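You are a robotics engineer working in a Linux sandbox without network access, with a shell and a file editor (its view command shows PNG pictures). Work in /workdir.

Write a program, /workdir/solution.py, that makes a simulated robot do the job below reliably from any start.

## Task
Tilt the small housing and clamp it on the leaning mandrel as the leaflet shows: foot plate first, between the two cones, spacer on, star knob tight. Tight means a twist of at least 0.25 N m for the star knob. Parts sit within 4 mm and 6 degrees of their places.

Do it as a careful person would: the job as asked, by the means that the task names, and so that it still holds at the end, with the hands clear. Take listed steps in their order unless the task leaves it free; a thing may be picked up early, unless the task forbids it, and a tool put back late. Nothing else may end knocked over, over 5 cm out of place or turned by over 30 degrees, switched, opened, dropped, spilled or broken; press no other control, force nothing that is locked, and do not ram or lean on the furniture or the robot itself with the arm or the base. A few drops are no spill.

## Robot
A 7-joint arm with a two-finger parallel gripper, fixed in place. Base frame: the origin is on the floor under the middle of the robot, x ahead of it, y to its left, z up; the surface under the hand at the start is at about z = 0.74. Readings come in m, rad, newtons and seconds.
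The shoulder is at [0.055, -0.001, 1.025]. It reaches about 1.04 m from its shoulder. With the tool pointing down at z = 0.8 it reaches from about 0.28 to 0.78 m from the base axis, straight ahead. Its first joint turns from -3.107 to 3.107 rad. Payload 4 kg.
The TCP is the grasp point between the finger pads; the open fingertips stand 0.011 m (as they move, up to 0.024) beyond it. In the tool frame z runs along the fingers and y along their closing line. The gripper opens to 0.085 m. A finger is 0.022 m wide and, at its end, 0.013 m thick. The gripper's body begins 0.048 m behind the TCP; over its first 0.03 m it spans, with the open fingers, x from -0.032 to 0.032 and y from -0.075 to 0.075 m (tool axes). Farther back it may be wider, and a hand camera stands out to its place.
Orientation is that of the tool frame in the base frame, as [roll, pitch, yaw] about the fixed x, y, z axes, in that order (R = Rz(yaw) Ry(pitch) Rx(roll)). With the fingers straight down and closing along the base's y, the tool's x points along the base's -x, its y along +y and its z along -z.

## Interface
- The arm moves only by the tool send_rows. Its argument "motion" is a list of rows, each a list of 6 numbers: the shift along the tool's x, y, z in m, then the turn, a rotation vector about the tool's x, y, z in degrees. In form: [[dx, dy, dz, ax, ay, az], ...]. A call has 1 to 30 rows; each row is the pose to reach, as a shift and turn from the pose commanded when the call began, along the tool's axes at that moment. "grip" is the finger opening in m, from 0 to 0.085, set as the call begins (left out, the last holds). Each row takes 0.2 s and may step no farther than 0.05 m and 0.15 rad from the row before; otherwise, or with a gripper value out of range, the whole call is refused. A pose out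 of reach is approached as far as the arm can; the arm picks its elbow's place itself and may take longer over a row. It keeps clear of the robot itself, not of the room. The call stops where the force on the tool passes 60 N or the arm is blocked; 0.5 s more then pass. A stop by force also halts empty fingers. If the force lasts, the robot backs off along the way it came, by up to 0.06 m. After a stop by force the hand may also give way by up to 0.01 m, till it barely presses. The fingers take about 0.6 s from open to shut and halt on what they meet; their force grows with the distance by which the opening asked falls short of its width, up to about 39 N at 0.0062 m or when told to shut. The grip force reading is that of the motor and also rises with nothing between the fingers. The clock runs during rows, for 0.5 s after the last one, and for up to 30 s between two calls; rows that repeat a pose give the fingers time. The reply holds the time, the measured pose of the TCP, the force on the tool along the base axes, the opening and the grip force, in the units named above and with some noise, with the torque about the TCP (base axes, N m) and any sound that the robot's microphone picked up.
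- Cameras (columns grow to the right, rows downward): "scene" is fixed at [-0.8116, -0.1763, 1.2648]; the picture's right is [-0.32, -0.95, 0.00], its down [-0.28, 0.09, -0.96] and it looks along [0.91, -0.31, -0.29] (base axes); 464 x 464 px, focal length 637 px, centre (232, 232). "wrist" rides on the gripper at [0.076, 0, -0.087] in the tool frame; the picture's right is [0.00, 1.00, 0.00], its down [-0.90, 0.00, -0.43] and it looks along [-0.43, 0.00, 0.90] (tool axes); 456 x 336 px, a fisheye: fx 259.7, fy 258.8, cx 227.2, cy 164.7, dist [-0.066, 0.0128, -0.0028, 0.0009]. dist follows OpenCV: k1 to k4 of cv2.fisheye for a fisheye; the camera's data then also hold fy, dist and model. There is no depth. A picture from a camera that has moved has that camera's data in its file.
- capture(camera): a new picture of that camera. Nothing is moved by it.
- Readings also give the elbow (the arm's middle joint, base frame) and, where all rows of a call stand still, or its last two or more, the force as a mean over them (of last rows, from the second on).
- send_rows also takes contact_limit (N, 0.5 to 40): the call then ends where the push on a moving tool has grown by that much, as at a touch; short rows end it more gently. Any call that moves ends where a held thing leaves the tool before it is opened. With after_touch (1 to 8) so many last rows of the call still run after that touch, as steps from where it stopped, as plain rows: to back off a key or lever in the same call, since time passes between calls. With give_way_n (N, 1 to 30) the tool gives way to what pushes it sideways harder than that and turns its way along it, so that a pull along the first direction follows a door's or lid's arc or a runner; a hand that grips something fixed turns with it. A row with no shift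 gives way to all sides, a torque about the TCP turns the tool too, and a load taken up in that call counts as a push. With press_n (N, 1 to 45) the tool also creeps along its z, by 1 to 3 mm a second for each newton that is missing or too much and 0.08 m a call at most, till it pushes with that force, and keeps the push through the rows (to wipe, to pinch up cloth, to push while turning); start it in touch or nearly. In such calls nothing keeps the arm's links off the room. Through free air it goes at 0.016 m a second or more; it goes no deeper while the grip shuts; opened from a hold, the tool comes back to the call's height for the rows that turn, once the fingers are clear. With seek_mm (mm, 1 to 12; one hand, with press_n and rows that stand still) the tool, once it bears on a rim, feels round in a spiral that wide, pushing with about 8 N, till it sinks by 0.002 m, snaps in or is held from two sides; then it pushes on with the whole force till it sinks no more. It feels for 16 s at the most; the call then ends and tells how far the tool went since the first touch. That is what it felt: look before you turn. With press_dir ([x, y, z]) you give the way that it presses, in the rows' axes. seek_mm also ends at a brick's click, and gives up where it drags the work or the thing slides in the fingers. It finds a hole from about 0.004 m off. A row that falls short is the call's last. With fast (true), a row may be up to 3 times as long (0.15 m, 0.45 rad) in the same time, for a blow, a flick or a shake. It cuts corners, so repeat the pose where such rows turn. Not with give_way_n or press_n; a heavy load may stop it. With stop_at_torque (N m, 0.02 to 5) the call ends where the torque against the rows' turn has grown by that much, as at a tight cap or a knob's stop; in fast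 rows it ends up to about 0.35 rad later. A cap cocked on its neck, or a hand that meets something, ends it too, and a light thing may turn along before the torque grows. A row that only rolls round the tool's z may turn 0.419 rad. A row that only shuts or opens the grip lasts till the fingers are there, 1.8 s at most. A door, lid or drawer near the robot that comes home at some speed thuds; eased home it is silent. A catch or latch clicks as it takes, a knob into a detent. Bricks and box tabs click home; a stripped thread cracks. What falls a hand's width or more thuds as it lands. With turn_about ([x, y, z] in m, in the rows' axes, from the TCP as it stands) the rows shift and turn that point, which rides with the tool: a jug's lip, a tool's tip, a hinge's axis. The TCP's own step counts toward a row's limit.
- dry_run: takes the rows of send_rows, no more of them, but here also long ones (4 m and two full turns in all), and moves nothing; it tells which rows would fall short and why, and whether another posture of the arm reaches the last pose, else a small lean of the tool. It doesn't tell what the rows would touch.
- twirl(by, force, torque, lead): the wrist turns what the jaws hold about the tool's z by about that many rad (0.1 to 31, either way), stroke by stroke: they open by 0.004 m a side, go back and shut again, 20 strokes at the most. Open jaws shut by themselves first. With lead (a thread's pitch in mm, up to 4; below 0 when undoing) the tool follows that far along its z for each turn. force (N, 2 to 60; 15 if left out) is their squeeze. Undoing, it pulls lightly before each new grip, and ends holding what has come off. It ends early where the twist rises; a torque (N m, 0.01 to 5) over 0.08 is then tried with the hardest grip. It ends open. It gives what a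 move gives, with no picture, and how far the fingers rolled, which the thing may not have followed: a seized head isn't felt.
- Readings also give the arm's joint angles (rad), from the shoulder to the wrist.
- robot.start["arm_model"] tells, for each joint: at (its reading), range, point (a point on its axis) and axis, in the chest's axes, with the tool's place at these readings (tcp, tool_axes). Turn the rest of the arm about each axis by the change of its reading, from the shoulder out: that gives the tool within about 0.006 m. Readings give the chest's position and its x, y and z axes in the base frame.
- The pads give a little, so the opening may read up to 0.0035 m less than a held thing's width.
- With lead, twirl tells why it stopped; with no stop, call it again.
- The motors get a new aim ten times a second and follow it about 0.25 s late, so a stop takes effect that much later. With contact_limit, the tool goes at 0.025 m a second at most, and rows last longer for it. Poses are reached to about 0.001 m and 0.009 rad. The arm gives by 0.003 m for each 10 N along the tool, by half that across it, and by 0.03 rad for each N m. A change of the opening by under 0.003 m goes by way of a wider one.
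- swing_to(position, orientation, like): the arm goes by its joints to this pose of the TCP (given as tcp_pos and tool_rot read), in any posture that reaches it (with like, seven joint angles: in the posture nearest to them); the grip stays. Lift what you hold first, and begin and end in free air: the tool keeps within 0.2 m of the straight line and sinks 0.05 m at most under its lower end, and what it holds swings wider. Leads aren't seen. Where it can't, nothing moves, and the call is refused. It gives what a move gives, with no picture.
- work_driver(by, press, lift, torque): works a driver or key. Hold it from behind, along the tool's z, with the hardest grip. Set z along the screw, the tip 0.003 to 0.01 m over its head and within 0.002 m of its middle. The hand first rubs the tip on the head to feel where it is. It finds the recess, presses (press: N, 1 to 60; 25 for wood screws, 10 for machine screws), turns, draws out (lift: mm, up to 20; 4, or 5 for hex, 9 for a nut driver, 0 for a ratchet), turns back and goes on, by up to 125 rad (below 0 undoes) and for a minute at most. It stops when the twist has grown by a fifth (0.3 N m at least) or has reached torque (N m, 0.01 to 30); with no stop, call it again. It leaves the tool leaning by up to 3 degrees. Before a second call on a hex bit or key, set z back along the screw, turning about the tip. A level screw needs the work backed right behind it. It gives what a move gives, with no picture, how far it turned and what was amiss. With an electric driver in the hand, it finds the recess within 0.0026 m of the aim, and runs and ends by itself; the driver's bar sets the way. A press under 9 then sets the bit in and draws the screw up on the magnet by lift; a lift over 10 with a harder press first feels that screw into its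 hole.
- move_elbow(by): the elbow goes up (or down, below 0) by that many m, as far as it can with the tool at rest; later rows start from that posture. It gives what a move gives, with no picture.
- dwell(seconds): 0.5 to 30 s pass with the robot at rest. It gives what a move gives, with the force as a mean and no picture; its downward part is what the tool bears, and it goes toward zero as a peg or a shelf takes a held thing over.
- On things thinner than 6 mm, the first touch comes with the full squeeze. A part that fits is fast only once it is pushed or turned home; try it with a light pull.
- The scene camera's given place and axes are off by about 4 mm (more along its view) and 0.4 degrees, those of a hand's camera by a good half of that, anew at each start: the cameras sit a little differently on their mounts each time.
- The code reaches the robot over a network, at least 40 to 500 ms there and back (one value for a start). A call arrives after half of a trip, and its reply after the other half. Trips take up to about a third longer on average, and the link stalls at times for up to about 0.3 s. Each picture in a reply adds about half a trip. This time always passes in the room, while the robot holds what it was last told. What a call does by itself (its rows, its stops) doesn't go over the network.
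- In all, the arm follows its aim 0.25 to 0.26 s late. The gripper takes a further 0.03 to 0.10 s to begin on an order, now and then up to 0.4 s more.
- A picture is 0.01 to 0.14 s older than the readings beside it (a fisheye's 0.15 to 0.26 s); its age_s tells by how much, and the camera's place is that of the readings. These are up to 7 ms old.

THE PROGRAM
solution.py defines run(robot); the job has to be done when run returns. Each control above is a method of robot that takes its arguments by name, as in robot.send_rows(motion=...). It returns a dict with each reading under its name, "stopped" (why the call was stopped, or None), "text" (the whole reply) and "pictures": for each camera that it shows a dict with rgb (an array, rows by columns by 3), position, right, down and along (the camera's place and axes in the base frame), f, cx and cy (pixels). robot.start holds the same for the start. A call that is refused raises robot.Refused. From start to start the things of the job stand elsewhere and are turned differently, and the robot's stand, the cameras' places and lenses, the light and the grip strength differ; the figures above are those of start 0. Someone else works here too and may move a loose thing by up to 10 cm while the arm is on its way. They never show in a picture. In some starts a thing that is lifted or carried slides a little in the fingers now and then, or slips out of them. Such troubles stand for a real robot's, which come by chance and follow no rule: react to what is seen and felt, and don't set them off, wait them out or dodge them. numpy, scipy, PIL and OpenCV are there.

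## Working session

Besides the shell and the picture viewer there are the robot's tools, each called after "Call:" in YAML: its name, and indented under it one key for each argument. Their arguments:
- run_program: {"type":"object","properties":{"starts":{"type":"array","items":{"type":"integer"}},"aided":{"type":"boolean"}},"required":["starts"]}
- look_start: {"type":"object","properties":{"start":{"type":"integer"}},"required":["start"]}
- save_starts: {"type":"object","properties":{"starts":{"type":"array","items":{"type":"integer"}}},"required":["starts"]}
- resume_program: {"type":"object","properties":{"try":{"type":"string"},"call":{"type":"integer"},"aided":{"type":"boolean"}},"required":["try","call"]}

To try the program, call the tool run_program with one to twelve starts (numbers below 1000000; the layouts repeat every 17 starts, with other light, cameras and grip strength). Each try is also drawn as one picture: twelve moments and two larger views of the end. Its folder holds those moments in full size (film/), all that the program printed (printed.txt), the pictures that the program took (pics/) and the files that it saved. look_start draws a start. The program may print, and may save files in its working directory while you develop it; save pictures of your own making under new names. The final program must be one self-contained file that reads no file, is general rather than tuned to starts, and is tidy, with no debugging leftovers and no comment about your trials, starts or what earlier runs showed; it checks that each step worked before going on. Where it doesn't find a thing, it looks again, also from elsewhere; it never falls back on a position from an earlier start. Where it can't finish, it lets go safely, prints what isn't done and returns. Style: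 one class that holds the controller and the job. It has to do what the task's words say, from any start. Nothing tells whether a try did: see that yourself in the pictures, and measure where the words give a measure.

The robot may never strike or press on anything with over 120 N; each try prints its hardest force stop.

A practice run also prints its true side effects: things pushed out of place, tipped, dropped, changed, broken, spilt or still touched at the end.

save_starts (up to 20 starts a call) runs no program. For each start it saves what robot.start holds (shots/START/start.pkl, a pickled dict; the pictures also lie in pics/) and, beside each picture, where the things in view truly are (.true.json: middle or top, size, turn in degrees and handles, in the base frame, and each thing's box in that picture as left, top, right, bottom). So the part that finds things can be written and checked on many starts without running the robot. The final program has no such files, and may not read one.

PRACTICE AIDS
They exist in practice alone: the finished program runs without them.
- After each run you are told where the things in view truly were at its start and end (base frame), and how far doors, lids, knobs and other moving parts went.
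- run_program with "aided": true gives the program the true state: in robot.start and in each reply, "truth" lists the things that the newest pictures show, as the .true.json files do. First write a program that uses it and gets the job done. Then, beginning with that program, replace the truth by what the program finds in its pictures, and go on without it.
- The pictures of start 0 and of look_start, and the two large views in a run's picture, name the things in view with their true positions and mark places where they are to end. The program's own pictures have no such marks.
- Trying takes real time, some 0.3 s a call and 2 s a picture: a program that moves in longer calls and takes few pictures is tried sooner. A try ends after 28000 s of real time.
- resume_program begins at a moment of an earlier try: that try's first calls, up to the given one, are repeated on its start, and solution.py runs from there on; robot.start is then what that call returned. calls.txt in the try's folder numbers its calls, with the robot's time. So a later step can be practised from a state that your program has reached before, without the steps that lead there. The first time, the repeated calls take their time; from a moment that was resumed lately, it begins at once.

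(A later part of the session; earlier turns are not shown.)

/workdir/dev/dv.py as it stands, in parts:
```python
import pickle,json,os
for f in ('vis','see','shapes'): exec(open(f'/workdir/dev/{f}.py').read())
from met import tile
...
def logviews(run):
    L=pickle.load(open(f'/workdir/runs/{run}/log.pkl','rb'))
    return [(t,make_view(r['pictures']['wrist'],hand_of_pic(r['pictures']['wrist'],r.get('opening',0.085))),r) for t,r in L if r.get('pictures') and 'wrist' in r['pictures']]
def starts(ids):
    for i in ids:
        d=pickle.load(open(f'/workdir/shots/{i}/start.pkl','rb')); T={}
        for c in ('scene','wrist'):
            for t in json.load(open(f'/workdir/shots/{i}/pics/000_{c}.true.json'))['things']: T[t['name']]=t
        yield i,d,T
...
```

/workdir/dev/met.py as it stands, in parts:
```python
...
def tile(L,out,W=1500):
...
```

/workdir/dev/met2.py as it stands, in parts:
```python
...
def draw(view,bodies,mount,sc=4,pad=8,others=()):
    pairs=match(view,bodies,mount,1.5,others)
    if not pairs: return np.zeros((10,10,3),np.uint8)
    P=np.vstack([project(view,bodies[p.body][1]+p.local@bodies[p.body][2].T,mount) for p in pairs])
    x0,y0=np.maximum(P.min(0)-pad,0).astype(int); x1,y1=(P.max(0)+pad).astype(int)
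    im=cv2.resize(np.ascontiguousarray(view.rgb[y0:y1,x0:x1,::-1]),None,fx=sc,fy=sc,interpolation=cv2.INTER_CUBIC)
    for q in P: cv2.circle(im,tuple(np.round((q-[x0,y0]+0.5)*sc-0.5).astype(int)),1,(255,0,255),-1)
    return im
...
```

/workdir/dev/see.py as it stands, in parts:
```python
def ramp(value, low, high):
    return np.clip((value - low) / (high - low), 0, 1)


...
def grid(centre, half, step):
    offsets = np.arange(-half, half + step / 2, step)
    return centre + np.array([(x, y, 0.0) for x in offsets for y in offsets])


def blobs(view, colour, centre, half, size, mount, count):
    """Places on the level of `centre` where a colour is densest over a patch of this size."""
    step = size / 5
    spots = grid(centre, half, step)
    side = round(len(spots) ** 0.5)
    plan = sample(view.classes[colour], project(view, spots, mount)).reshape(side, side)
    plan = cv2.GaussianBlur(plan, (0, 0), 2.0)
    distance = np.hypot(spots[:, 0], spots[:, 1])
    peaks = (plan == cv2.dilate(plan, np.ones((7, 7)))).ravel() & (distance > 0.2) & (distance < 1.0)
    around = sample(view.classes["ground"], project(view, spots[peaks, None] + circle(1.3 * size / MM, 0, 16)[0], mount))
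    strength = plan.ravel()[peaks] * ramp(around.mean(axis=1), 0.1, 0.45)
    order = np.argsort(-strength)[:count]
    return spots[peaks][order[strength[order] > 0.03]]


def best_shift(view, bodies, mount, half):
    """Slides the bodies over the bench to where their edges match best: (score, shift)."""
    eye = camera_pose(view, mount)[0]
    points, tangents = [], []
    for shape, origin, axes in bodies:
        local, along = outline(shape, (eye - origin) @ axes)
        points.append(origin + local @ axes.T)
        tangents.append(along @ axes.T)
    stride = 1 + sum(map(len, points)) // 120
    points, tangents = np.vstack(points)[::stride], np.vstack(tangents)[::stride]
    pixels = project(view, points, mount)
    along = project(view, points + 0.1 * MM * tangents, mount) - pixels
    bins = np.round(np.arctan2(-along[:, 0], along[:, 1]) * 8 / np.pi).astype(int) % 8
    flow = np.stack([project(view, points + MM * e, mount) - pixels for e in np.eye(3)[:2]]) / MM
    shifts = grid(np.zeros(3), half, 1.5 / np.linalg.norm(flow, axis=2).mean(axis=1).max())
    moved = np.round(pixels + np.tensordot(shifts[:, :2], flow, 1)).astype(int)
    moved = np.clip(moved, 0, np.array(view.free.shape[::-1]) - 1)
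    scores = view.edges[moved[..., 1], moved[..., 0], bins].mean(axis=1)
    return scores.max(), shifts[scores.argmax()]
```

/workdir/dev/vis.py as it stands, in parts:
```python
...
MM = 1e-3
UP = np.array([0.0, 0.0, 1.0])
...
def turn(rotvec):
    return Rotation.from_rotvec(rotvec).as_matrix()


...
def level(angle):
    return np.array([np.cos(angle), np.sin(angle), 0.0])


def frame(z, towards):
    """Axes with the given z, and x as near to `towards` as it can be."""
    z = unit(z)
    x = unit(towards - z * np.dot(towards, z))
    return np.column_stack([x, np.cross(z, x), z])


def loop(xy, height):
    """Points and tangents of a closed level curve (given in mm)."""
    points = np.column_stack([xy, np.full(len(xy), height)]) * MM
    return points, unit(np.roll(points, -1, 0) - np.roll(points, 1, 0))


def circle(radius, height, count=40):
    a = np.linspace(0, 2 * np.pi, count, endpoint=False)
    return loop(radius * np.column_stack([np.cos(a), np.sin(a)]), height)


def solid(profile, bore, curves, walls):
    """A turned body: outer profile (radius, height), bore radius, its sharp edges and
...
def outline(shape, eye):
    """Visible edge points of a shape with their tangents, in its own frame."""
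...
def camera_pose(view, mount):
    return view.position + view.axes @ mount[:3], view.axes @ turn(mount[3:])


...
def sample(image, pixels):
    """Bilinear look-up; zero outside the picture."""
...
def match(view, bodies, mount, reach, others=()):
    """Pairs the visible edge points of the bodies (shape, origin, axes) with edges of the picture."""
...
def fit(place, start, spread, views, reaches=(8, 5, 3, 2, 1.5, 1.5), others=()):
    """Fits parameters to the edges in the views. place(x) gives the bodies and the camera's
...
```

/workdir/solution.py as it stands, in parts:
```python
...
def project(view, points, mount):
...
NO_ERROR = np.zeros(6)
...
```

View /workdir/dev/a.png

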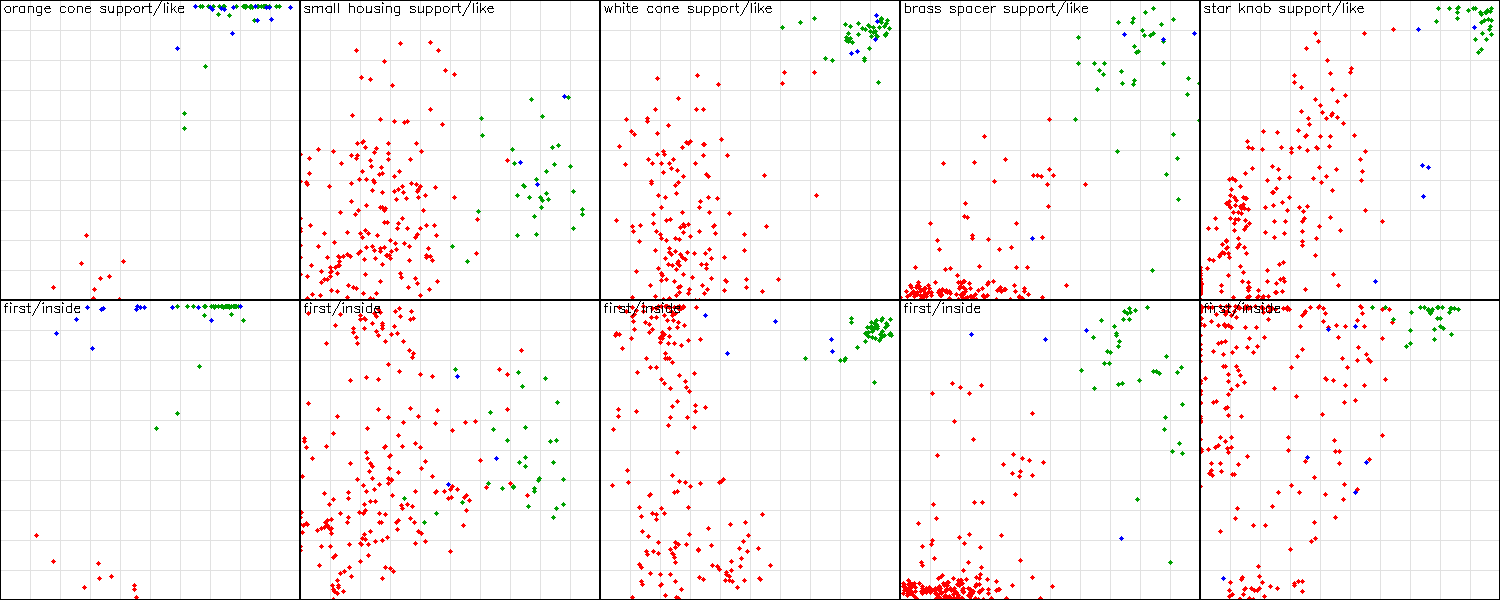

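View /workdir/dev/b.png

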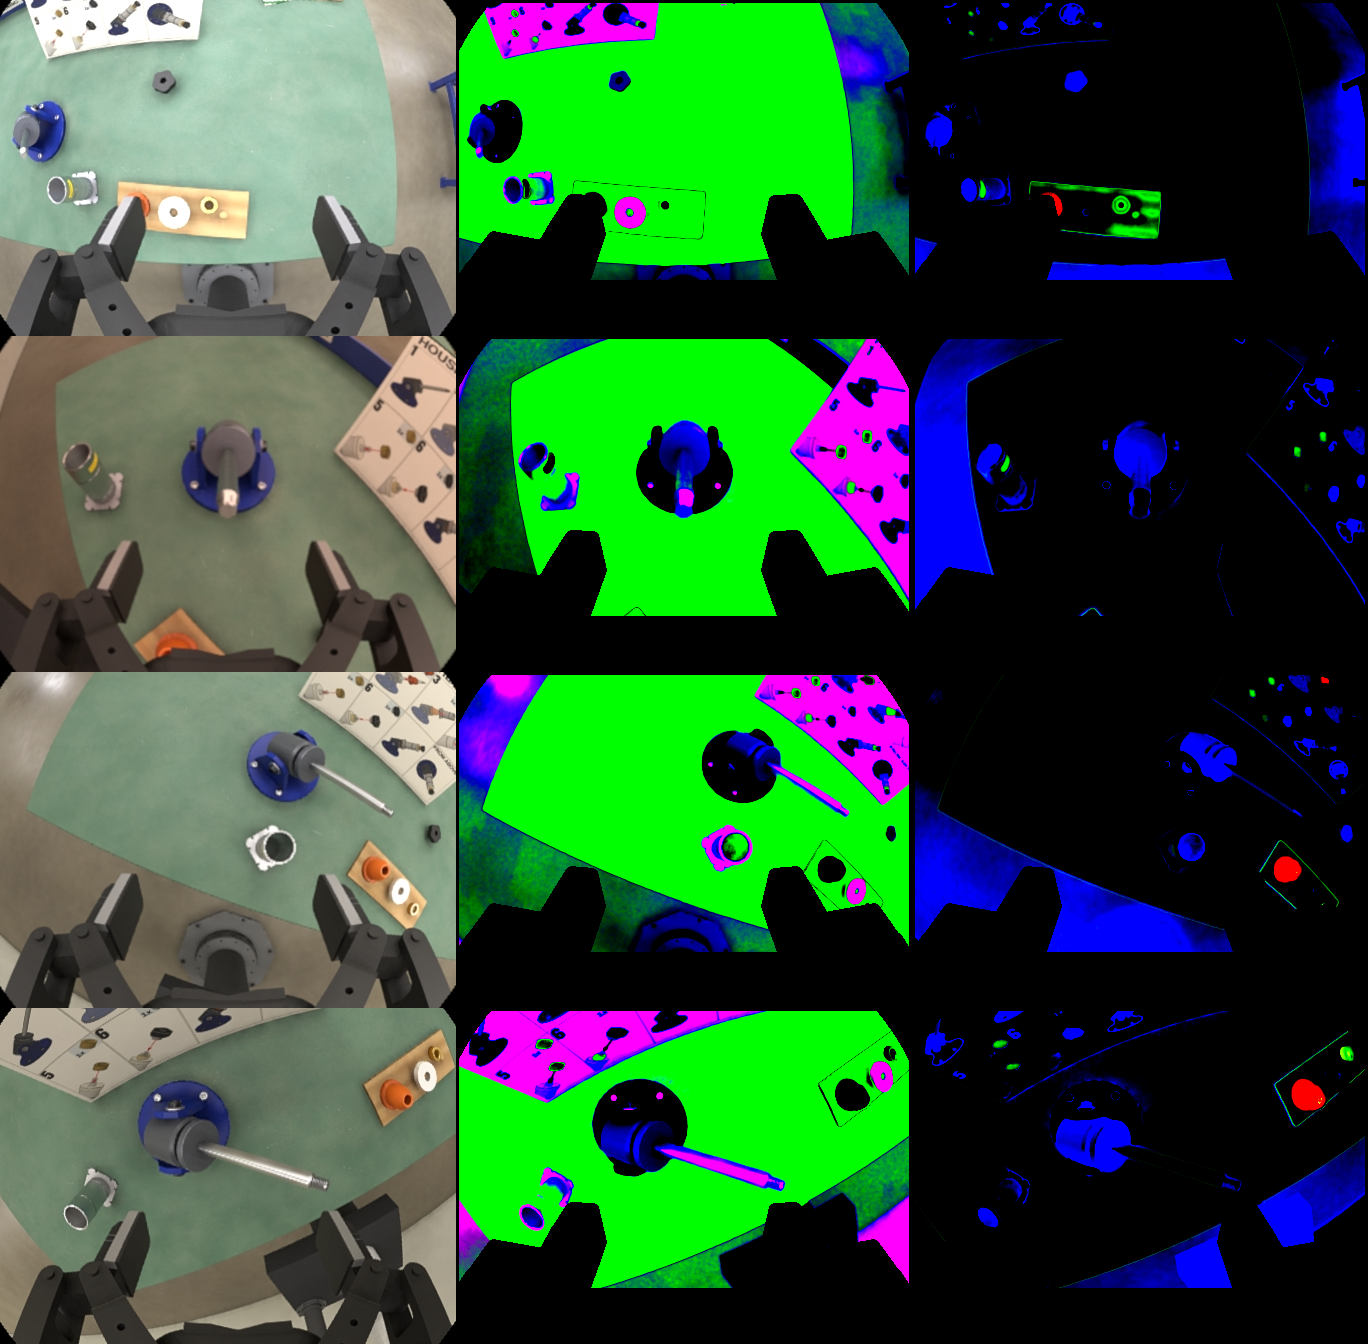

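```bash
cd /workdir/dev; cat > t5.py <<'E'
from dv import *
for i,d,T in starts(range(0,37,1)):
    if i<20 and 'star knob' in T: print(i,d['chest position'],np.array(d['chest axes'])[0],T['star knob']['centre'],T['star knob']['foot_top_z'], round(np.hypot(T['star knob']['centre'][0]-0.06,T['star knob']['centre'][1]),3))
L=[]
for s in (0,4,6,10,12):
    for t,v,r in logviews(f'011_start{s}'):
        if t=='brass spacer':
            c=[x for x in r['truth'] if x['name']==t][0]['centre']; p=project(v,np.array(c),NO_ERROR).astype(int)
            L.append(cv2.resize(np.ascontiguousarray(v.rgb[p[1]-60:p[1]+60,p[0]-60:p[0]+60,::-1]),None,fx=2.5,fy=2.5,interpolation=cv2.INTER_CUBIC))
            L.append(cv2.resize(np.dstack([v.edges.max(2)*255]*3).astype(np.uint8)[p[1]-60:p[1]+60,p[0]-60:p[0]+60],None,fx=2.5,fy=2.5,interpolation=cv2.INTER_CUBIC))
tile(L[::2]+L[1::2],'a.png',1500)
E
python3 t5.py; cat ../runs/009_start2/solution.py | tail -32; cat ../runs/009_start2/printed.txt | cut -c1-260 | tail -30
```

```text
0 [-0.0003, 0.0005, 1.0248] [1. 0. 0.] [0.111, -0.715, 0.754] [0.74, 0.768] 0.717
1 [0.0006, -0.0005, 1.0257] [1. 0. 0.] [0.638, 0.386, 0.754] [0.74, 0.768] 0.695
2 [-0.0005, -0.001, 1.0254] [1. 0. 0.] [0.551, 0.202, 0.754] [0.74, 0.768] 0.531
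3 [-0.0002, 0.0001, 1.0255] [1. 0. 0.] [0.751, 0.23, 0.754] [0.74, 0.768] 0.728
4 [0.0013, 0.0004, 1.0257] [1. 0. 0.] [0.579, 0.328, 0.754] [0.74, 0.768] 0.614
5 [-0.0002, 0.0001, 1.0249] [1. 0. 0.] [0.668, 0.221, 0.754] [0.74, 0.768] 0.647
6 [0.0002, 0.0004, 1.0247] [1. 0. 0.] [0.601, 0.366, 0.754] [0.74, 0.768] 0.653
7 [-0.0002, 0.0006, 1.0245] [1. 0. 0.] [0.487, 0.304, 0.754] [0.74, 0.768] 0.524
8 [0.0004, 0.0006, 1.0258] [1. 0. 0.] [0.688, 0.316, 0.754] [0.74, 0.768] 0.703
9 [0.0, -0.0006, 1.0254] [1. 0. 0.] [0.585, 0.385, 0.754] [0.74, 0.768] 0.651
10 [0.0005, 0.0004, 1.0237] [1. 0. 0.] [0.669, -0.226, 0.754] [0.74, 0.768] 0.65
11 [0.0001, -0.0006, 1.0243] [ 1. -0.  0.] [0.705, -0.289, 0.754] [0.74, 0.768] 0.707
12 [0.0006, 0.0001, 1.0233] [1. 0. 0.] [0.555, 0.309, 0.754] [0.74, 0.768] 0.584
13 [-0.0006, -0.0003, 1.0242] [1. 0. 0.] [0.571, 0.41, 0.754] [0.74, 0.768] 0.655
14 [-0.0008, 0.0003, 1.025] [1. 0. 0.] [0.649, 0.373, 0.754] [0.74, 0.768] 0.697
15 [0.0004, 0.0003, 1.0254] [1. 0. 0.] [0.648, 0.377, 0.754] [0.74, 0.768] 0.698
16 [-0.0009, -0.001, 1.0253] [1. 0. 0.] [0.673, 0.233, 0.754] [0.74, 0.768] 0.656
17 [-0.0014, -0.0005, 1.0246] [ 1. -0.  0.] [0.111, -0.715, 0.754] [0.74, 0.768] 0.717
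18 [0.0004, -0.0001, 1.0258] [1. 0. 0.] [0.638, 0.386, 0.754] [0.74, 0.768] 0.695
19 [0.0005, 0.0008, 1.025] [1. 0. 0.] [0.551, 0.202, 0.754] [0.74, 0.768] 0.531
def pick(b,name,h,yaw,op):
    R=frame(-UP,level(yaw)); p=np.array(T[name])+UP*h
    b.swing(np.array([p[0],p[1],1.05]),R)
    b.go(p+UP*0.06,R,grip=op); b.dwell(); b.snap('pre '+name)
    exact(b,p,R); b.err(p,R,'at'); b.grip(0); b.dwell(); b.err(p,R,'held')
    b.go(p+UP*0.05,R,step=0.01); b.dwell(); b.err(p,R,'lift'); b.snap('held '+name)
    b.go(np.array([p[0],p[1],1.08]),R)
def truth(b,tag='x'):
    r=b.snap(tag,'scene')
    for t in r['truth']:
        if 'board' not in t['name'] and 'leaf' not in t['name']: print('   ',t['name'],((np.array(t['centre'])-ROOT)@RM*[1e3,1e3,-1e3]).round(1),t['tilt'],t['yaw'])
def push(b,H,ds,lim=12):
    for d in ds:
        b.last=b.r.send_rows(motion=[[0,0,(b.pose()[0]-ROOT)@AX-d-H,0,0,0]],contact_limit=lim); rep(b,'in')
        if b.last['stopped']: break
    b.dwell(); rep(b,'  dw')
def truth(b,names):
    r=b.snap('x','scene')
    for t in r['truth']:
        if t['name'][:2] in names: print('   ',t['name'],((np.array(t['centre'])-ROOT)@RM*[1e3,1e3,-1e3]).round(1),t['tilt'],t['yaw'])
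def run(robot):
    np.set_printoptions(suppress=True,linewidth=150)
    b=B(robot)
    H=0.032; T['knob']=[0.5504,0.2032,0.74]
    pick(b,'knob',H,np.radians(-5.6+18+90-72),0.07)
    b.swing(ROOT+AX*(0.19+H)+UP*0.06,RM)
    exact(b,ROOT+AX*(0.172+H),RM); b.dwell(); rep(b,'before'); b.snap('before'); truth(b,'st')
    push(b,H,(0.14,),lim=4)
    b.snap('on'); truth(b,'st')
    b.last=robot.send_rows(motion=[[0]*6]*3,press_n=8,seek_mm=3); rep(b,'seek'); print(b.last['text']); truth(b,'st')
    for k in range(4):
        b.last=robot.twirl(by=12,force=20,torque=0.5,lead=1.75); rep(b,'twirl'); print([l for l in b.last['text'].split('\n') if l.split(':')[0] not in ('time','tcp_pos','tool_rot','contact_force','torque','opening','grip_force','elbow','chest position','chest axes')]); print(b.last.keys()); truth(b,'st'); b.snap('tw')
tcp_pos: [0.369, 0.3343, 0.9649]
tool_rot: [-3.136, -0.872, 1.83]
contact_force: [0.3, -6.1, 4.1]
mean force: [0.37, -5.25, 4.37]
torque: [0.07, -0.08, -0.06]
opening: 0.048
grip_force: 21.9
joint angles: [0.133, 0.461, -0.195, 1.977, -1.014, 0.981, 2.241]
elbow: [0.2448, 0.0196, 1.4037]
joints allow a turn about the tool's z of: [5.411, -2.793]
the tool went since the first touch: [-0.0003, 0.0015, -0.0013]
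chest position: [-0.0005, -0.0012, 1.0254]
chest axes: [[1.0, 0.0, 0.0], [0.0, 1.0, 0.0002], [0.0, -0.0002, 1.0]]
    star knob [ -0.3  -0.6 174.7] 50 -52.0
twirl t 304.8 pos [  1.6  -1.  186.7] rot [  0.4  -2.  146.2] F [-0.1 -0.3 -0.1] T [-0.03 -0.01  0.  ] 0.0711 0.1 None
['mean force: [-0.23, -0.17, 0.01]', 'joint angles: [0.234, 0.463, -0.07, 1.962, -1.031, 1.04, -0.304]', 'fingers rolled: 12.008', 'strokes: 5']
dict_keys(['stopped', 'text', 'time', 'tcp_pos', 'tool_rot', 'contact_force', 'mean force', 'torque', 'opening', 'grip_force', 'joint angles', 'elbow', 'chest position', 'chest axes', 'fingers rolled', 'strokes', 'truth', 'pictures'])
    star knob [  0.1   0.2 171.1] 50 -15.0
twirl t 366.4 pos [ -0.5  -0.2 184.4] rot [  1.   -1.5 114.1] F [-0.4  0.1  0.2] T [-0.01  0.   -0.02] 0.0715 0.0 None
['mean force: [0.16, -0.02, -0.45]', 'joint angles: [0.091, 0.487, -0.274, 1.958, -0.97, 0.955, 0.204]', 'fingers rolled: 12.008', 'strokes: 6']
dict_keys(['stopped', 'text', 'time', 'tcp_pos', 'tool_rot', 'contact_force', 'mean force', 'torque', 'opening', 'grip_force', 'joint angles', 'elbow', 'chest position', 'chest axes', 'fingers rolled', 'strokes', 'truth', 'pictures'])
    star knob [ -0.   -0.3 168.2] 50 7.0
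twirl t 417.2 pos [  0.6  -0.3 179.7] rot [  1.5   1.2 -98.1] F [-0.3  0.2  0. ] T [-0.    0.02 -0.  ] 0.0711 0.0 None
['mean force: [0.28, -0.08, -0.22]', 'joint angles: [0.342, 0.468, 0.058, 1.967, -1.08, 1.077, -2.283]', 'fingers rolled: 12.008', 'strokes: 5']
dict_keys(['stopped', 'text', 'time', 'tcp_pos', 'tool_rot', 'contact_force', 'mean force', 'torque', 'opening', 'grip_force', 'joint angles', 'elbow', 'chest position', 'chest axes', 'fingers rolled', 'strokes', 'truth', 'pictures'])
    star knob [ -0.3  -0.5 163.8] 50 25.0
twirl t 452.9 pos [  0.6  -0.6 179. ] rot [   0.3    1.4 -159.3] F [ 0.1 -0.1  0.2] T [ 0.01 -0.    0.02] 0.0698 0.1 the twist at the wrist rose to the torque asked for
['mean force: [-0.15, 0.15, -0.08]', 'joint angles: [0.229, 0.469, -0.094, 1.976, -1.051, 1.004, -1.241]', 'fingers rolled: 3.054', 'strokes: 5', 'stopped: the twist at the wrist rose to the torque asked for']
dict_keys(['stopped', 'text', 'time', 'tcp_pos', 'tool_rot', 'contact_force', 'mean force', 'torque', 'opening', 'grip_force', 'joint angles', 'elbow', 'chest position', 'chest axes', 'fingers rolled', 'strokes', 'truth', 'pictures'])
    star knob [ -0.3  -0.5 163.8] 50 -105.0
```

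View /workdir/dev/a.png

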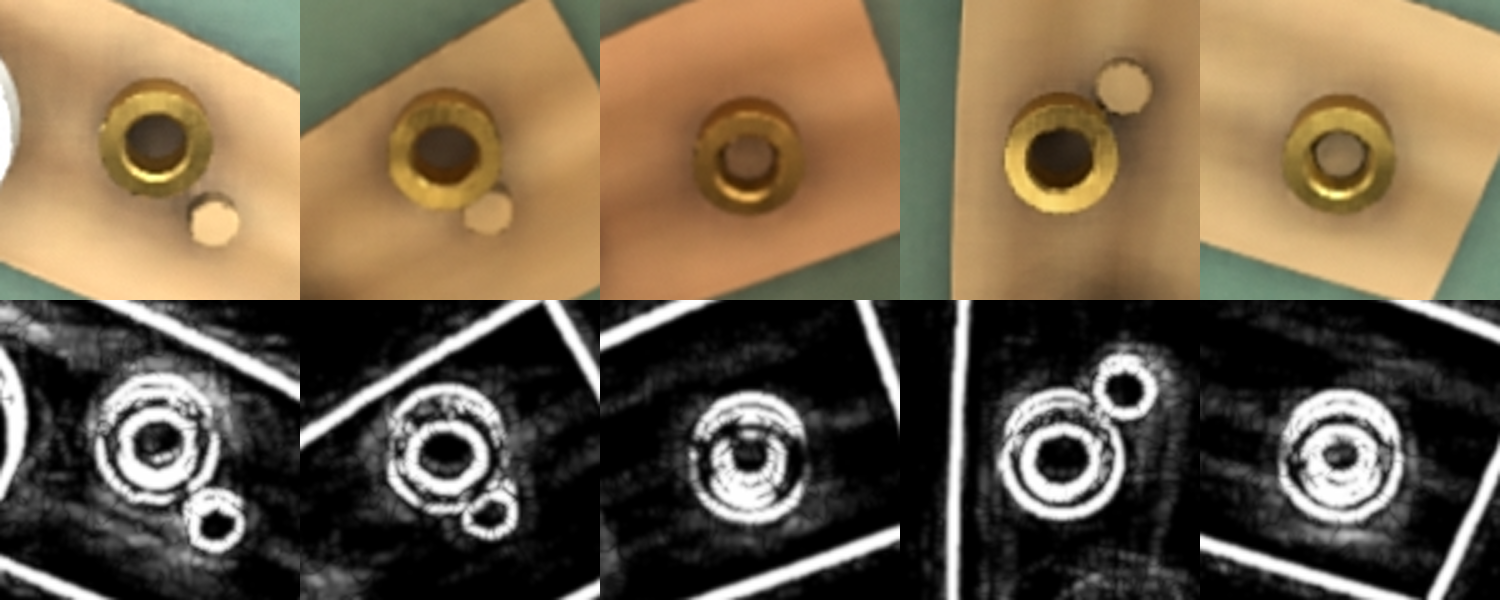

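```bash
cd /workdir/dev; python3 - <<'E'
import re
s=open('see.py').read()
a=s.index('def best_shift')
s=s[:a]+'''def best_shift(view, bodies, mount, half, ways=np.eye(3)[:2], gap=0.0):
    """Slides the bodies along two ways, by `gap` at least, to where their edges match best:
    (score, shift)."""
    eye = camera_pose(view, mount)[0]
    points, tangents = [], []
    for shape, origin, axes in bodies:
        local, along = outline(shape, (eye - origin) @ axes)
        points.append(origin + local @ axes.T)
        tangents.append(along @ axes.T)
    stride = 1 + sum(map(len, points)) // 120
    points, tangents = np.vstack(points)[::stride], np.vstack(tangents)[::stride]
    pixels = project(view, points, mount)
    along = project(view, points + 0.1 * MM * tangents, mount) - pixels
    bins = np.round(np.arctan2(-along[:, 0], along[:, 1]) * 8 / np.pi).astype(int) % 8
    flow = np.stack([project(view, points + MM * way, mount) - pixels for way in ways]) / MM
    shifts = grid(np.zeros(3), half, max(half / 50, 1.5 / np.linalg.norm(flow, axis=2).mean(axis=1).max()))[:, :2]
    shifts = shifts[np.linalg.norm(shifts, axis=1) >= gap]
    moved = np.round(pixels + np.tensordot(shifts, flow, 1)).astype(int)
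    moved = np.clip(moved, 0, np.array(view.free.shape[::-1]) - 1)
    scores = view.edges[moved[..., 1], moved[..., 0], bins].mean(axis=1)
    return scores.max(), shifts[scores.argmax()] @ ways
'''
s=s.replace('''    return centre + np.array([(x, y, 0.0) for x in offsets for y in offsets])''','''    return centre + np.stack(np.meshgrid(offsets, offsets, [0.0], indexing="ij"), axis=-1).reshape(-1, 3)''')
s=s.replace('''    plan = sample(view.classes[colour], project(view, spots, mount)).reshape(side, side)
''','''    plan = sample(view.classes[colour], project(view, spots, mount)).reshape(side, side)
''')
open('see.py','w').write(s)
E
cat > shapes.py <<'E'


BENCH = 0.74
BOARD = BENCH + 0.009
NO_ERROR = np.zeros(6)

SHAFT = solid([(33, -85), (33, 0), (8, 0), (8, 145), (6, 148), (6, 162)], -1,
              [circle(32.7, 0, 60), circle(5.0, 162, 24), circle(7.9, 144.3, 24)],
              [((8, 5), (8, 144)), ((5.9, 149), (5.9, 160))])
FOOT = solid([(71, 0), (71, 12), (50, 12), (50, 80)], -1, [circle(71, 2, 70), circle(71, 12, 70)], [])
PEG = solid([(7, 0), (7, 12)], -1, [circle(6.8, 12, 24)], [])
TIP = 0.162


def mandrel_bodies(x):
    """x: the middle of the disc's face, heading, lean, and the foot's offset from its usual place."""
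    axes = frame(level(x[3]) * np.cos(x[4]) + UP * np.sin(x[4]), UP)
    foot = np.array([x[0], x[1], BENCH]) + turn(UP * x[3]) @ (x[5:8] + [-0.0345, 0, 0])
    return [(SHAFT, x[:3], axes), (FOOT, foot, np.eye(3))]


WRIST_BOXES = np.array([((0, 0, -0.066), (0.032, 0.075, 0.018)),
                        ((0, 0, -0.11), (0.04, 0.045, 0.035)),
                        ((0, 0, -0.23), (0.047, 0.047, 0.09)),
                        ((0.07, 0, -0.098), (0.032, 0.02, 0.027)),
                        ((-0.05, 0, -0.115), (0.018, 0.025, 0.025)),
                        ((0.06, 0, -0.158), (0.028, 0.048, 0.018))])


def star(height):
    a = np.linspace(0, 2 * np.pi, 60, endpoint=False)
    return loop((22.3 + 1.65 * np.cos(5 * a))[:, None] * np.column_stack([np.cos(a), np.sin(a)]), height)


def foot_plate(height):
    along = np.array([-24, -22, -12, -8, -4, 0, 4, 8, 12, 22, 24])
    side = np.column_stack([np.full(len(along), 34), along, np.full(len(along), height)]) * MM
    quarters = [turn(UP * k * np.pi / 2) for k in range(4)]
    return np.vstack([side @ q.T for q in quarters]), np.repeat([q[:, 1] for q in quarters], len(along), axis=0)


def part(name, colour, shape, share, floor, width, grip, bite, seat, lean, sides=0):
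    """A loose part. At least `share` of its outline has its colour; it usually stands on `floor`.
    The pads take it over `width`, at `grip` above its lower face, and reach `bite` beyond that.
    Mounted, its lower face is `seat` from the mandrel's disc (all in mm). The hand may lean against
    its axis by `lean` degrees; `sides` is its symmetry (0: round)."""
    return Record(name=name, colour=colour, shape=shape, share=share, floor=floor, width=width * MM,
                  grip=grip * MM, bite=bite * MM, seat=seat * MM, lean=np.radians(lean), sides=sides,
                  height=shape.heights[-1], radius=shape.radii.max())


ORANGE = part("orange cone", "orange", solid(
    [(28, 0), (28, 9.6), (21.5, 9.6), (21.5, 34), (12.6, 54)], 8.3,
    [circle(28, 0), circle(28, 9.6), circle(21.5, 9.6), circle(12.6, 54), circle(8.4, 53, 30), circle(8.4, 0, 30)],
    [((21.5, 12), (21.5, 33)), ((20.6, 36), (13.5, 52))]),
    share=0.6, floor=BOARD, width=43, grip=25, bite=8, seat=0, lean=25)
HOUSING = part("housing", "steel", solid(
    [(34, 0), (34, 3), (25, 3), (25, 110)], 22.3,
    [foot_plate(3), foot_plate(0), circle(25, 110, 50), circle(22.3, 110, 50), circle(22.3, 0)],
    [((25, 25), (25, 108))]),
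    share=0.15, floor=BENCH, width=50, grip=99, bite=11, seat=10, lean=25, sides=4)
WHITE = part("white cone", "white", solid(
    [(13, 0), (21.5, 18), (21.5, 22), (28, 22), (28, 34)], 8.3,
    [circle(13, 0, 30), circle(28, 22.4), circle(28, 34, 60), circle(8.2, 33.6, 30), circle(8.2, 0, 24)],
    [((13, 0), (21.5, 18)), ((28, 23), (28, 33))]),
    share=0.75, floor=BOARD, width=56, grip=28, bite=11, seat=98, lean=13)
SPACER = part("spacer", "brass", solid(
    [(15, 0), (15, 16)], 8.3,
    [circle(14.9, 0.3), circle(14.9, 16), circle(8.3, 16, 30), circle(8.3, 0, 24)],
    [((15, 1), (15, 15))]),
    share=0.3, floor=BOARD, width=30, grip=9.5, bite=6.5, seat=132, lean=13)
KNOB = part("star knob", "black", solid(
    [(12, 0), (12, 14), (21, 14), (21, 28)], 6,
    [star(28), star(14), circle(6.3, 28, 20), circle(12, 0, 24)], []),
    share=0.75, floor=BENCH, width=48, grip=21, bite=12, seat=148, lean=20, sides=5)
PARTS = [ORANGE, HOUSING, WHITE, SPACER, KNOB]
E
cat > find.py <<'E'


def fit_mandrel(views, x, reaches=(8, 5, 3, 2, 1.5, 1.5)):
    """Fits the mandrel (x[:8]) together with the wrist camera's mounting error (x[8:])."""
    spread = [0.01, 0.01, 0.01, 0.1, 0.1, 0.008, 0.002, 0.002] + [0.003] * 3 + [0.005] * 3
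    return fit(lambda v: (mandrel_bodies(v), v[8:]), x, spread, views, reaches)


def spot_mandrel(view):
    """Rough parameters of the mandrel from one view, with the score of the match."""
    best = (0.0, None)
    for seed in blobs(view, "blue", UP * (BENCH + 0.02), 1.0, 0.1, NO_ERROR, 2):
        for heading in np.radians(np.arange(0, 360, 8)):
            x = np.array([*(seed + 0.0345 * level(heading))[:2], BENCH + 0.104, heading, 0.72, 0, 0, 0, *NO_ERROR])
            score, shift = best_shift(view, mandrel_bodies(x), NO_ERROR, 0.045)
            x[:3] += shift
            best = max(best, (score, x), key=lambda pair: pair[0])
    return best


def colour_share(view, part, origin, axes, mount):
    """How much more of the part's colour lies inside its outline than around it."""
    shape = part.shape
    rim = np.vstack([circle(r / MM, h / MM, 12)[0] for r, h in zip(shape.radii, shape.heights)])
    hull = cv2.convexHull(project(view, origin + rim @ axes.T, mount).astype(np.float32))[:, 0]
    corners = np.vstack([hull, (hull + np.roll(hull, 1, 0)) / 2])
    middle = (hull.min(axis=0) + hull.max(axis=0)) / 2
    shares = []
    for scales in ((0.3, 0.5, 0.65, 0.8), (1.25, 1.45)):
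        pixels = middle + np.multiply.outer(scales, corners - middle)
        shares.append(sample(view.classes[part.colour], pixels).sum() / (sample(view.free, pixels).sum() + 3))
    return shares[0] - shares[1]


def refine(view, part, origin, axes, mount, spread, ways=np.eye(3), others=(), reaches=(4, 3, 2, 1.5, 1.5)):
    """Fits a part's pose near the given one. `spread` limits its shifts along and turns about `ways`."""
    pivot = origin + axes[:, 2] * part.grip

    def place(x):
        turned = turn(ways @ x[3:])
        return [(part.shape, pivot + turned @ (origin - pivot) + ways @ x[:3], turned @ axes)], mount

    result = fit(place, np.zeros(6), np.maximum(spread, 1e-5), [view], reaches, others)
    _, result.origin, result.axes = place(result.x)[0][0]
    shown = result.count / len(outline(part.shape, (view.position - origin) @ axes)[0])
    result.share = colour_share(view, part, result.origin, result.axes, mount)
    result.support *= ramp(shown, 0.1, 0.45)
    result.merit = result.support * ramp(result.share, 0, part.share)
    return result


def spot_part(view, part, centre, half, mount, others):
    """Matches for a standing part within `half` of a place on the bench, the best first."""
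    seeds = list(blobs(view, part.colour, np.array([*centre[:2], BENCH + 0.8 * part.height]), half, 2 * part.radius, mount, 4))
    if part is HOUSING:
        seeds += list(blobs(view, part.colour, np.array([*centre[:2], BENCH]), half, 2 * part.radius, mount, 5))
    found = []
    for seed in seeds:
        tries = []
        for yaw in np.arange(4 if part.sides else 1) * np.pi / 2 / max(part.sides, 1):
            origin, axes = np.array([*seed[:2], part.floor]), turn(UP * yaw)
            score, shift = best_shift(view, [(part.shape, origin, axes)], mount, 0.008 + part.height / 3)
            tries.append((score, origin + shift, axes))
        _, origin, axes = max(tries, key=lambda t: t[0])
        found.append(refine(view, part, origin, axes, mount, [0.005, 0.005, 0.001, 0, 0, 0.2], others=others))
    return sorted(found, key=lambda result: -result.merit)


def spot_leaflet(view, mount):
    """Points on a roof over each wide white patch on the bench: the leaflet on its stand."""
    spots = grid(UP * BENCH, 1.0, 0.01)
    side = round(len(spots) ** 0.5)
    plan = (sample(view.classes["white"], project(view, spots, mount)) > 0.5).astype(np.uint8).reshape(side, side)
    plan = cv2.morphologyEx(plan, cv2.MORPH_CLOSE, np.ones((4, 4), np.uint8))
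    plan = cv2.morphologyEx(plan, cv2.MORPH_OPEN, np.ones((11, 11), np.uint8))
    inward = 0.01 * cv2.distanceTransform(plan, cv2.DIST_L2, 3).ravel()
    keep = (inward > 0) & (inward < 0.1) & (np.hypot(spots[:, 0], spots[:, 1]) > 0.5)
    return (spots + UP * 1.8 * inward[:, None])[keep]
E
sed -i "s/for f in ('vis','see','shapes')/for f in ('vis','see','shapes','find')/" dv.py
cat > t3.py <<'E'
from dv import *
import time
N={'orange cone':ORANGE,'small housing':HOUSING,'white cone':WHITE,'brass spacer':SPACER,'star knob':KNOB}
out={n:[] for n in N}; t0=time.time(); L=[]
for s in (0,4,6,10,11,12):
    V=logviews(f'011_start{s}'); T={}
    for t,v,r in V:
        for th in r.get('truth',[]): T[th['name']]=th
    sc,x=spot_mandrel(V[1][1]); r1=fit_mandrel([V[1][1]],x); r2=fit_mandrel([v for t,v,r in V[1:3]],r1.x); r3=fit_mandrel([v for t,v,r in V[1:3]+V[5:6]],r2.x);r4=fit_mandrel([v for t,v,r in V[1:3]+V[5:7]],r3.x); r5=fit_mandrel([v for t,v,r in V[1:7]],r4.x)
    print(s,round(sc,2))
    for r in (r1,r2,r3,r4,r5):
        B=mandrel_bodies(r.x); print('  %.2f'%r.support,((B[0][1]+B[0][2][:,2]*TIP)*1e3).round(1),(r.x[:3]*1e3).round(1),np.degrees(r.x[3:5]).round(2),(r.x[5:]*1e3).round(1))
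    M=r5.x[8:]
    for k in (1,2):
        v=V[k][1]; im=np.ascontiguousarray(v.rgb[:,:,::-1]); P=spot_leaflet(v,M)
        if len(P):
            for q in project(v,P,M): cv2.circle(im,tuple(q.round().astype(int)),1,(0,0,255),-1)
        L.append(cv2.resize(im,None,fx=.8,fy=.8))
    for k,(t,v,r) in enumerate(V):
        for n,p in N.items():
            c=np.array(T[n]['centre']); px=project(v,c,NO_ERROR); vis=min(sample(v.free,project(v,c+circle(p.radius*1e3,0,8)[0],NO_ERROR)))>0.9
            F=spot_part(v,p,np.zeros(3),0.95,M,B)
            for f in F:
                e=np.linalg.norm(f.origin[:2]-c[:2]); out[n].append((s,k,t,vis,e,f.support,f.count,f.merit,f.share,0,f.origin[2]))
                if e>0.012 and f.merit>0.52: print('    false',k,t,n,round(e,3),round(f.merit,2),round(f.support,2),round(f.share,2))
            if vis and not (F and np.linalg.norm(F[0].origin[:2]-c[:2])<0.012 and F[0].merit>0.58): print('    miss',k,t,n,px.round(),[(round(np.linalg.norm(f.origin[:2]-c[:2]),3),round(f.merit,2)) for f in F[:1]])
            if t==n and F: print('    hover',n,((F[0].origin-[*c[:2],p.floor])*1e3).round(1),round(F[0].merit,2))
print(time.time()-t0)
pickle.dump(out,open('t3.pkl','wb')); tile(L,'b.png',1500)
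E
python3 t3.py 2>&1 | sed 's/np.float64//g'
```

```text
0 0.64
  0.71 [ 298.9 -560.4  951.4] [ 405.3 -623.3  846.7] [149.39  40.27] [ 0.9 -0.7  0.  -0.3  0.3  0.3 -0.5 -0.2 -0.1]
  0.68 [ 297.2 -561.7  945.5] [ 404.8 -623.7  841.4] [150.04  39.97] [ 1.2 -1.5  0.3 -0.7  1.7  0.4 -1.9 -2.6  0.5]
  0.70 [ 294.4 -559.9  944.7] [ 401.8 -621.8  840.4] [150.03  40.07] [ 1.6 -1.2  0.5  0.3  3.3  2.5 -4.3 -2.1  2.9]
  0.71 [ 295.1 -560.   946.1] [ 403.  -621.8  842.2] [150.16  39.86] [ 1.4 -1.   1.1  0.2  1.9  1.3 -4.8 -3.4  1.6]
  0.65 [ 292.7 -558.7  948. ] [ 399.7 -620.9  843.4] [149.81  40.19] [ 1.3 -0.7  2.6 -0.3  2.9  0.  -7.7  0.4  5.4]
    miss 3 mandrel white cone [240. 228.] [((0.005), (0.54))]
    false 6 mandrel brass spacer 0.303 0.58 0.58 0.34
    false 6 mandrel star knob 0.35 0.56 0.56 0.9
    hover small housing [-1.1  1.4 -0.4] 0.86
    hover orange cone [ 0.6  0.7 -0.5] 0.77
    hover white cone [-1.7  0.6  0.4] 0.84
    hover brass spacer [-0.8 -0.5 -0.1] 0.75
    hover star knob [-0.5 -0.6  0.2] 0.9
4 0.55
  0.53 [357.4 358.  951. ] [328.5 476.7 844.7] [283.67  41.02] [-0.2 -1.9 -0.1 -0.2  0.1 -0.2  0.3  0.3 -0.2]
  0.46 [355.8 357.4 957.7] [331.4 472.2 846. ] [281.98  43.58] [ 1.5 -2.9 -0.7  2.5  2.8 -1.5 -3.5  3.5 -5.1]
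  0.45 [357.  359.3 959.1] [333.6 473.1 846.2] [281.58  44.2 ] [ 0.3 -3.4 -1.1  0.8  1.  -2.7 -2.3  5.5 -5.8]
  0.41 [357.4 359.4 960.3] [334.3 472.3 846.5] [281.58  44.64] [-0.2 -3.5 -1.2  1.   1.1 -2.3 -3.3  6.  -4. ]
  0.40 [359.  362.6 960.4] [333.6 473.6 845.2] [282.88  45.31] [ 0.7 -2.2 -2.1  0.4  0.2 -2.2 -4.   6.6 -5.7]
    miss 2 around brass spacer [284. 179.] [((0.004), (0.27))]
    false 3 mandrel small housing 0.441 0.53 0.53 0.25
    hover small housing [ 0.9  0.7 -0.8] 0.82
    hover orange cone [ 1.2  0.6 -0.2] 0.75
    hover white cone [ 1.7 -1.5 -1.1] 0.84
    hover brass spacer [ 1.3  0.2 -0.1] 0.64
    hover star knob [ 0.3 -0.3  0.3] 0.82
6 0.6
  0.46 [423.5 437.2 966.7] [394.1 548.  852.2] [284.87  44.98] [-0.9 -1.  -0.   0.2  0.   0.7 -0.   0.  -0.1]
  0.47 [428.8 436.8 959. ] [399.  545.5 842.6] [285.34  45.93] [-0.1 -1.9  0.   1.4  2.4 -0.2 -2.2  1.  -2.8]
  0.42 [431.9 437.5 958.3] [402.6 545.1 840.7] [285.24  46.5 ] [-1.  -2.7 -0.8  1.3  0.7 -0.7 -1.7  4.6 -0.1]
  0.39 [434.2 437.3 958. ] [404.  545.  840.9] [285.63  46.3 ] [-0.5 -2.2 -1.3  1.8  0.7 -0.9 -1.7  5.8  3.2]
  0.38 [433.2 437.5 957.5] [404.2 546.  840.8] [284.94  46.07] [ 2.1 -1.2  0.4  3.2 -0.2 -0.9 -2.   3.3  3.4]
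    false 1 around small housing 0.314 0.69 0.69 0.48
    miss 1 around small housing [210. 177.] [((0.314), (0.69))]
    false 2 around small housing 0.231 0.55 0.55 0.23
    miss 4 mandrel brass spacer [404. 107.] [((0.002), (0.57))]
    hover small housing [ 1.3 -2.2  0.3] 0.79
    hover orange cone [-1.1 -1.  -0.7] 0.65
    hover white cone [-1.1 -1.8 -0.8] 0.87
    hover brass spacer [ 1.2 -2.7 -0.1] 0.66
    hover star knob [-0.2 -2.9 -1. ] 0.81
10 0.37
  0.67 [462.   58.  972.5] [520.2 153.1 854.9] [238.54  46.52] [-2.  -1.9  0.4  0.2  0.   1.9  0.4  0.2 -0.1]
  0.50 [449.5  57.4 976.4] [514.4 150.5 860.8] [235.1   45.51] [ 0.2 -2.7 -0.8  1.8  3.7 -0.5 -5.2 -0.2 -2.8]
  0.38 [448.9  60.6 976. ] [516.  149.9 858.6] [233.08  46.46] [-2.7 -3.  -1.6  2.1  2.9 -1.6 -5.5  0.4 -2.6]
  0.34 [448.9  62.7 974.9] [516.1 149.6 855.7] [232.25  47.34] [-2.9 -3.3 -2.8  1.6  2.7 -0.8 -6.2  1.6 -1. ]
  0.32 [448.8  61.4 973.7] [515.8 148.7 854.7] [232.52  47.25] [-2.9 -3.8 -2.4  1.   3.9 -0.7 -6.   3.4 -1.2]
    miss 0 start small housing [442. 198.] [((0.496), (0.48))]
    false 0 start star knob 0.782 0.55 0.55 0.78
    miss 0 start star knob [238. 246.] [((0.782), (0.55))]
    false 2 around small housing 0.126 0.52 0.52 0.18
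    miss 3 mandrel white cone [284. 268.] [((0.319), (0.15))]
    false 3 mandrel brass spacer 0.015 0.99 0.99 0.89
    false 5 mandrel star knob 0.764 0.54 0.6 0.67
    miss 6 mandrel small housing [181. 144.] [((0.008), (0.52))]
    hover small housing [-5.7 -4.   0.3] 0.82
    hover orange cone [-7.   3.8  0.5] 0.71
    hover white cone [-5.1  5.4  0.5] 0.82
    miss 9 white cone brass spacer [199.  42.] [((0.007), (0.53))]
    hover brass spacer [-4.9  3.6 -0.2] 0.73
    hover star knob [-5.6 -3.   0.9] 0.79
11 0.67
  0.53 [607.2 -10.2 949.5] [668.9  99.2 847.2] [240.56  39.17] [-1.6 -0.9 -0.1 -0.1  0.2  0.2 -0.2  0.1  0. ]
  0.60 [609.2  -8.5 949.1] [671.9  98.2 844.5] [239.57  40.22] [-1.2 -2.2  0.3  0.2 -0.4  0.7  1.6  2.4 -0.9]
  0.63 [606.6  -6.4 950.2] [668.6 100.5 845.5] [239.89  40.24] [-0.8 -1.8  1.1 -2.4  1.7  0.9  0.7  3.5 -4.5]
  0.61 [607.   -7.4 950.9] [669.2  99.9 846.7] [239.9   40.05] [-1.3 -1.2  1.7 -1.4  2.6 -0.2  4.1  2.9 -3.9]
  0.54 [606.7  -8.6 951.7] [669.5  97.9 846.9] [239.47  40.29] [-0.8 -1.3  1.8 -1.6  3.4 -0.9  5.5  6.2 -0.3]
    false 0 start small housing 0.426 0.56 0.56 0.31
    false 2 around small housing 0.165 0.57 0.57 0.22
    false 2 around star knob 0.499 0.63 0.63 0.9
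    false 3 mandrel small housing 0.253 0.66 0.66 0.27
    hover small housing [0.6 0.7 0.2] 0.72
    hover orange cone [-0.2 -0.6  0.8] 0.81
    hover white cone [ 0.5 -0.3  1.7] 0.82
    hover brass spacer [-0.5 -3.  -0. ] 0.73
    hover star knob [-192.3  520.    -0.1] 0.38
12 0.55
  0.57 [309.3 401.8 968.8] [287.3 515.1 855.1] [280.96  44.58] [-0.9 -2.2 -0.   0.   0.1  1.   0.   0.1 -0.3]
  0.43 [310.9 400.6 969.3] [289.7 513.1 854.6] [280.68  45.08] [-0.5 -3.3 -0.5  1.9  1.5 -0.3 -1.8  0.9 -3.4]
  0.38 [313.2 398.  970.9] [291.4 512.2 858.1] [280.79  44.13] [-0.4 -2.3 -1.6  4.2  2.2 -2.1 -0.5  0.9 -5.5]
  0.36 [313.9 396.5 970.7] [291.4 512.  859.4] [281.02  43.39] [ 0.3 -1.7 -2.1  4.2  3.6 -2.   0.8  1.9 -9.8]
  0.34 [315.3 396.6 969.2] [292.4 512.  857.9] [281.25  43.43] [  0.4  -1.5  -3.3   5.7   4.8  -0.7   2.9   1.  -14.4]
    false 2 around small housing 0.197 0.52 0.52 0.75
    false 3 mandrel small housing 0.136 0.58 0.58 0.2
    hover small housing [-0.2 -2.8 -0.2] 0.73
    hover orange cone [-1.2 -2.5  0.2] 0.88
    hover white cone [-1.9 -3.5  0.9] 0.81
    hover brass spacer [-0.5 -5.   0.2] 0.75
    hover star knob [ 0.7 -4.7  0.9] 0.85
68.79866528511047
```

```bash
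cd /workdir/dev; cat > t6.py <<'E'
from dv import *
L=[]
for s in (10,12):
    V=logviews(f'011_start{s}')
    sc,x=spot_mandrel(V[3][1]); r=fit_mandrel([V[3][1]],x); r=fit_mandrel([V[3][1],V[4][1]],r.x);  r=fit_mandrel([V[3][1],V[4][1]],r.x); B=mandrel_bodies(r.x)
    print(s,'  %.2f'%r.support,((B[0][1]+B[0][2][:,2]*TIP)*1e3).round(1),(r.x[:3]*1e3).round(1),np.degrees(r.x[3:5]).round(2),(r.x[5:]*1e3).round(1))
    for k in range(1,7):
        L.append(draw(V[k][1],B,r.x[8:],sc=2.2 if k!=3 else 1.5)); print(V[k][2]['joint angles'],V[k][2]['pictures']['wrist'].get('age_s'),V[k][2]['contact_force'])
tile(L,'a.png',1500)
E
python3 t6.py
```

```text
10   0.48 [463.3  59.  964.4] [521.8 152.2 845.5] [237.87  47.21] [-0.6  1.3  1.1 -1.1  0.8  3.1 -0.5 -3.1 -1.1]
[-0.314, -0.009, -0.836, 1.747, 0.033, 0.901, -0.082] 0.187 [0.1, 0.3, -0.2]
[-0.983, -0.021, -0.552, 1.759, -0.061, 0.906, 0.113] 0.169 [-0.1, 0.4, 0.1]
[-0.281, 0.531, -0.948, 1.332, 0.424, 1.487, 0.41] 0.17 [0.1, 0.4, 0.1]
[-0.122, 0.475, -0.571, 1.285, 0.253, 1.452, -0.948] 0.162 [0.1, 0.2, -0.3]
[-1.525, 0.74, -1.353, 2.117, -0.225, 0.628, 1.548] 0.16 [-0.3, 0.5, 0.1]
[-1.347, 0.482, -0.953, 2.126, -0.705, 0.796, 0.463] 0.175 [0.2, 1.1, -0.3]
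12   0.40 [316.9 401.3 956.6] [283.3 515.3 846.4] [286.42  42.82] [-1.9  1.  -0.5 -2.3 -1.1 -1.5  1.  -2.1 -0.4]
[1.534, 0.061, 0.14, 1.679, 0.08, 0.908, -0.183] 0.209 [-0.1, -0.1, 0.4]
[0.892, -0.044, 0.347, 1.777, 0.082, 0.913, -0.14] 0.219 [-0.2, 0.2, -0.1]
[1.145, 0.579, 0.038, 1.025, -0.014, 1.539, 0.778] 0.219 [0.5, -0.5, -0.1]
[1.239, 0.616, 0.377, 0.99, -0.216, 1.571, -0.614] 0.214 [0.6, 0.0, 0.2]
[0.321, 0.367, -0.073, 2.011, -1.054, 0.993, 2.182] 0.206 [0.8, 0.5, 0.4]
[0.438, 0.358, 0.084, 2.009, -1.084, 1.047, 0.632] 0.201 [-0.3, 0.7, 0.6]
```

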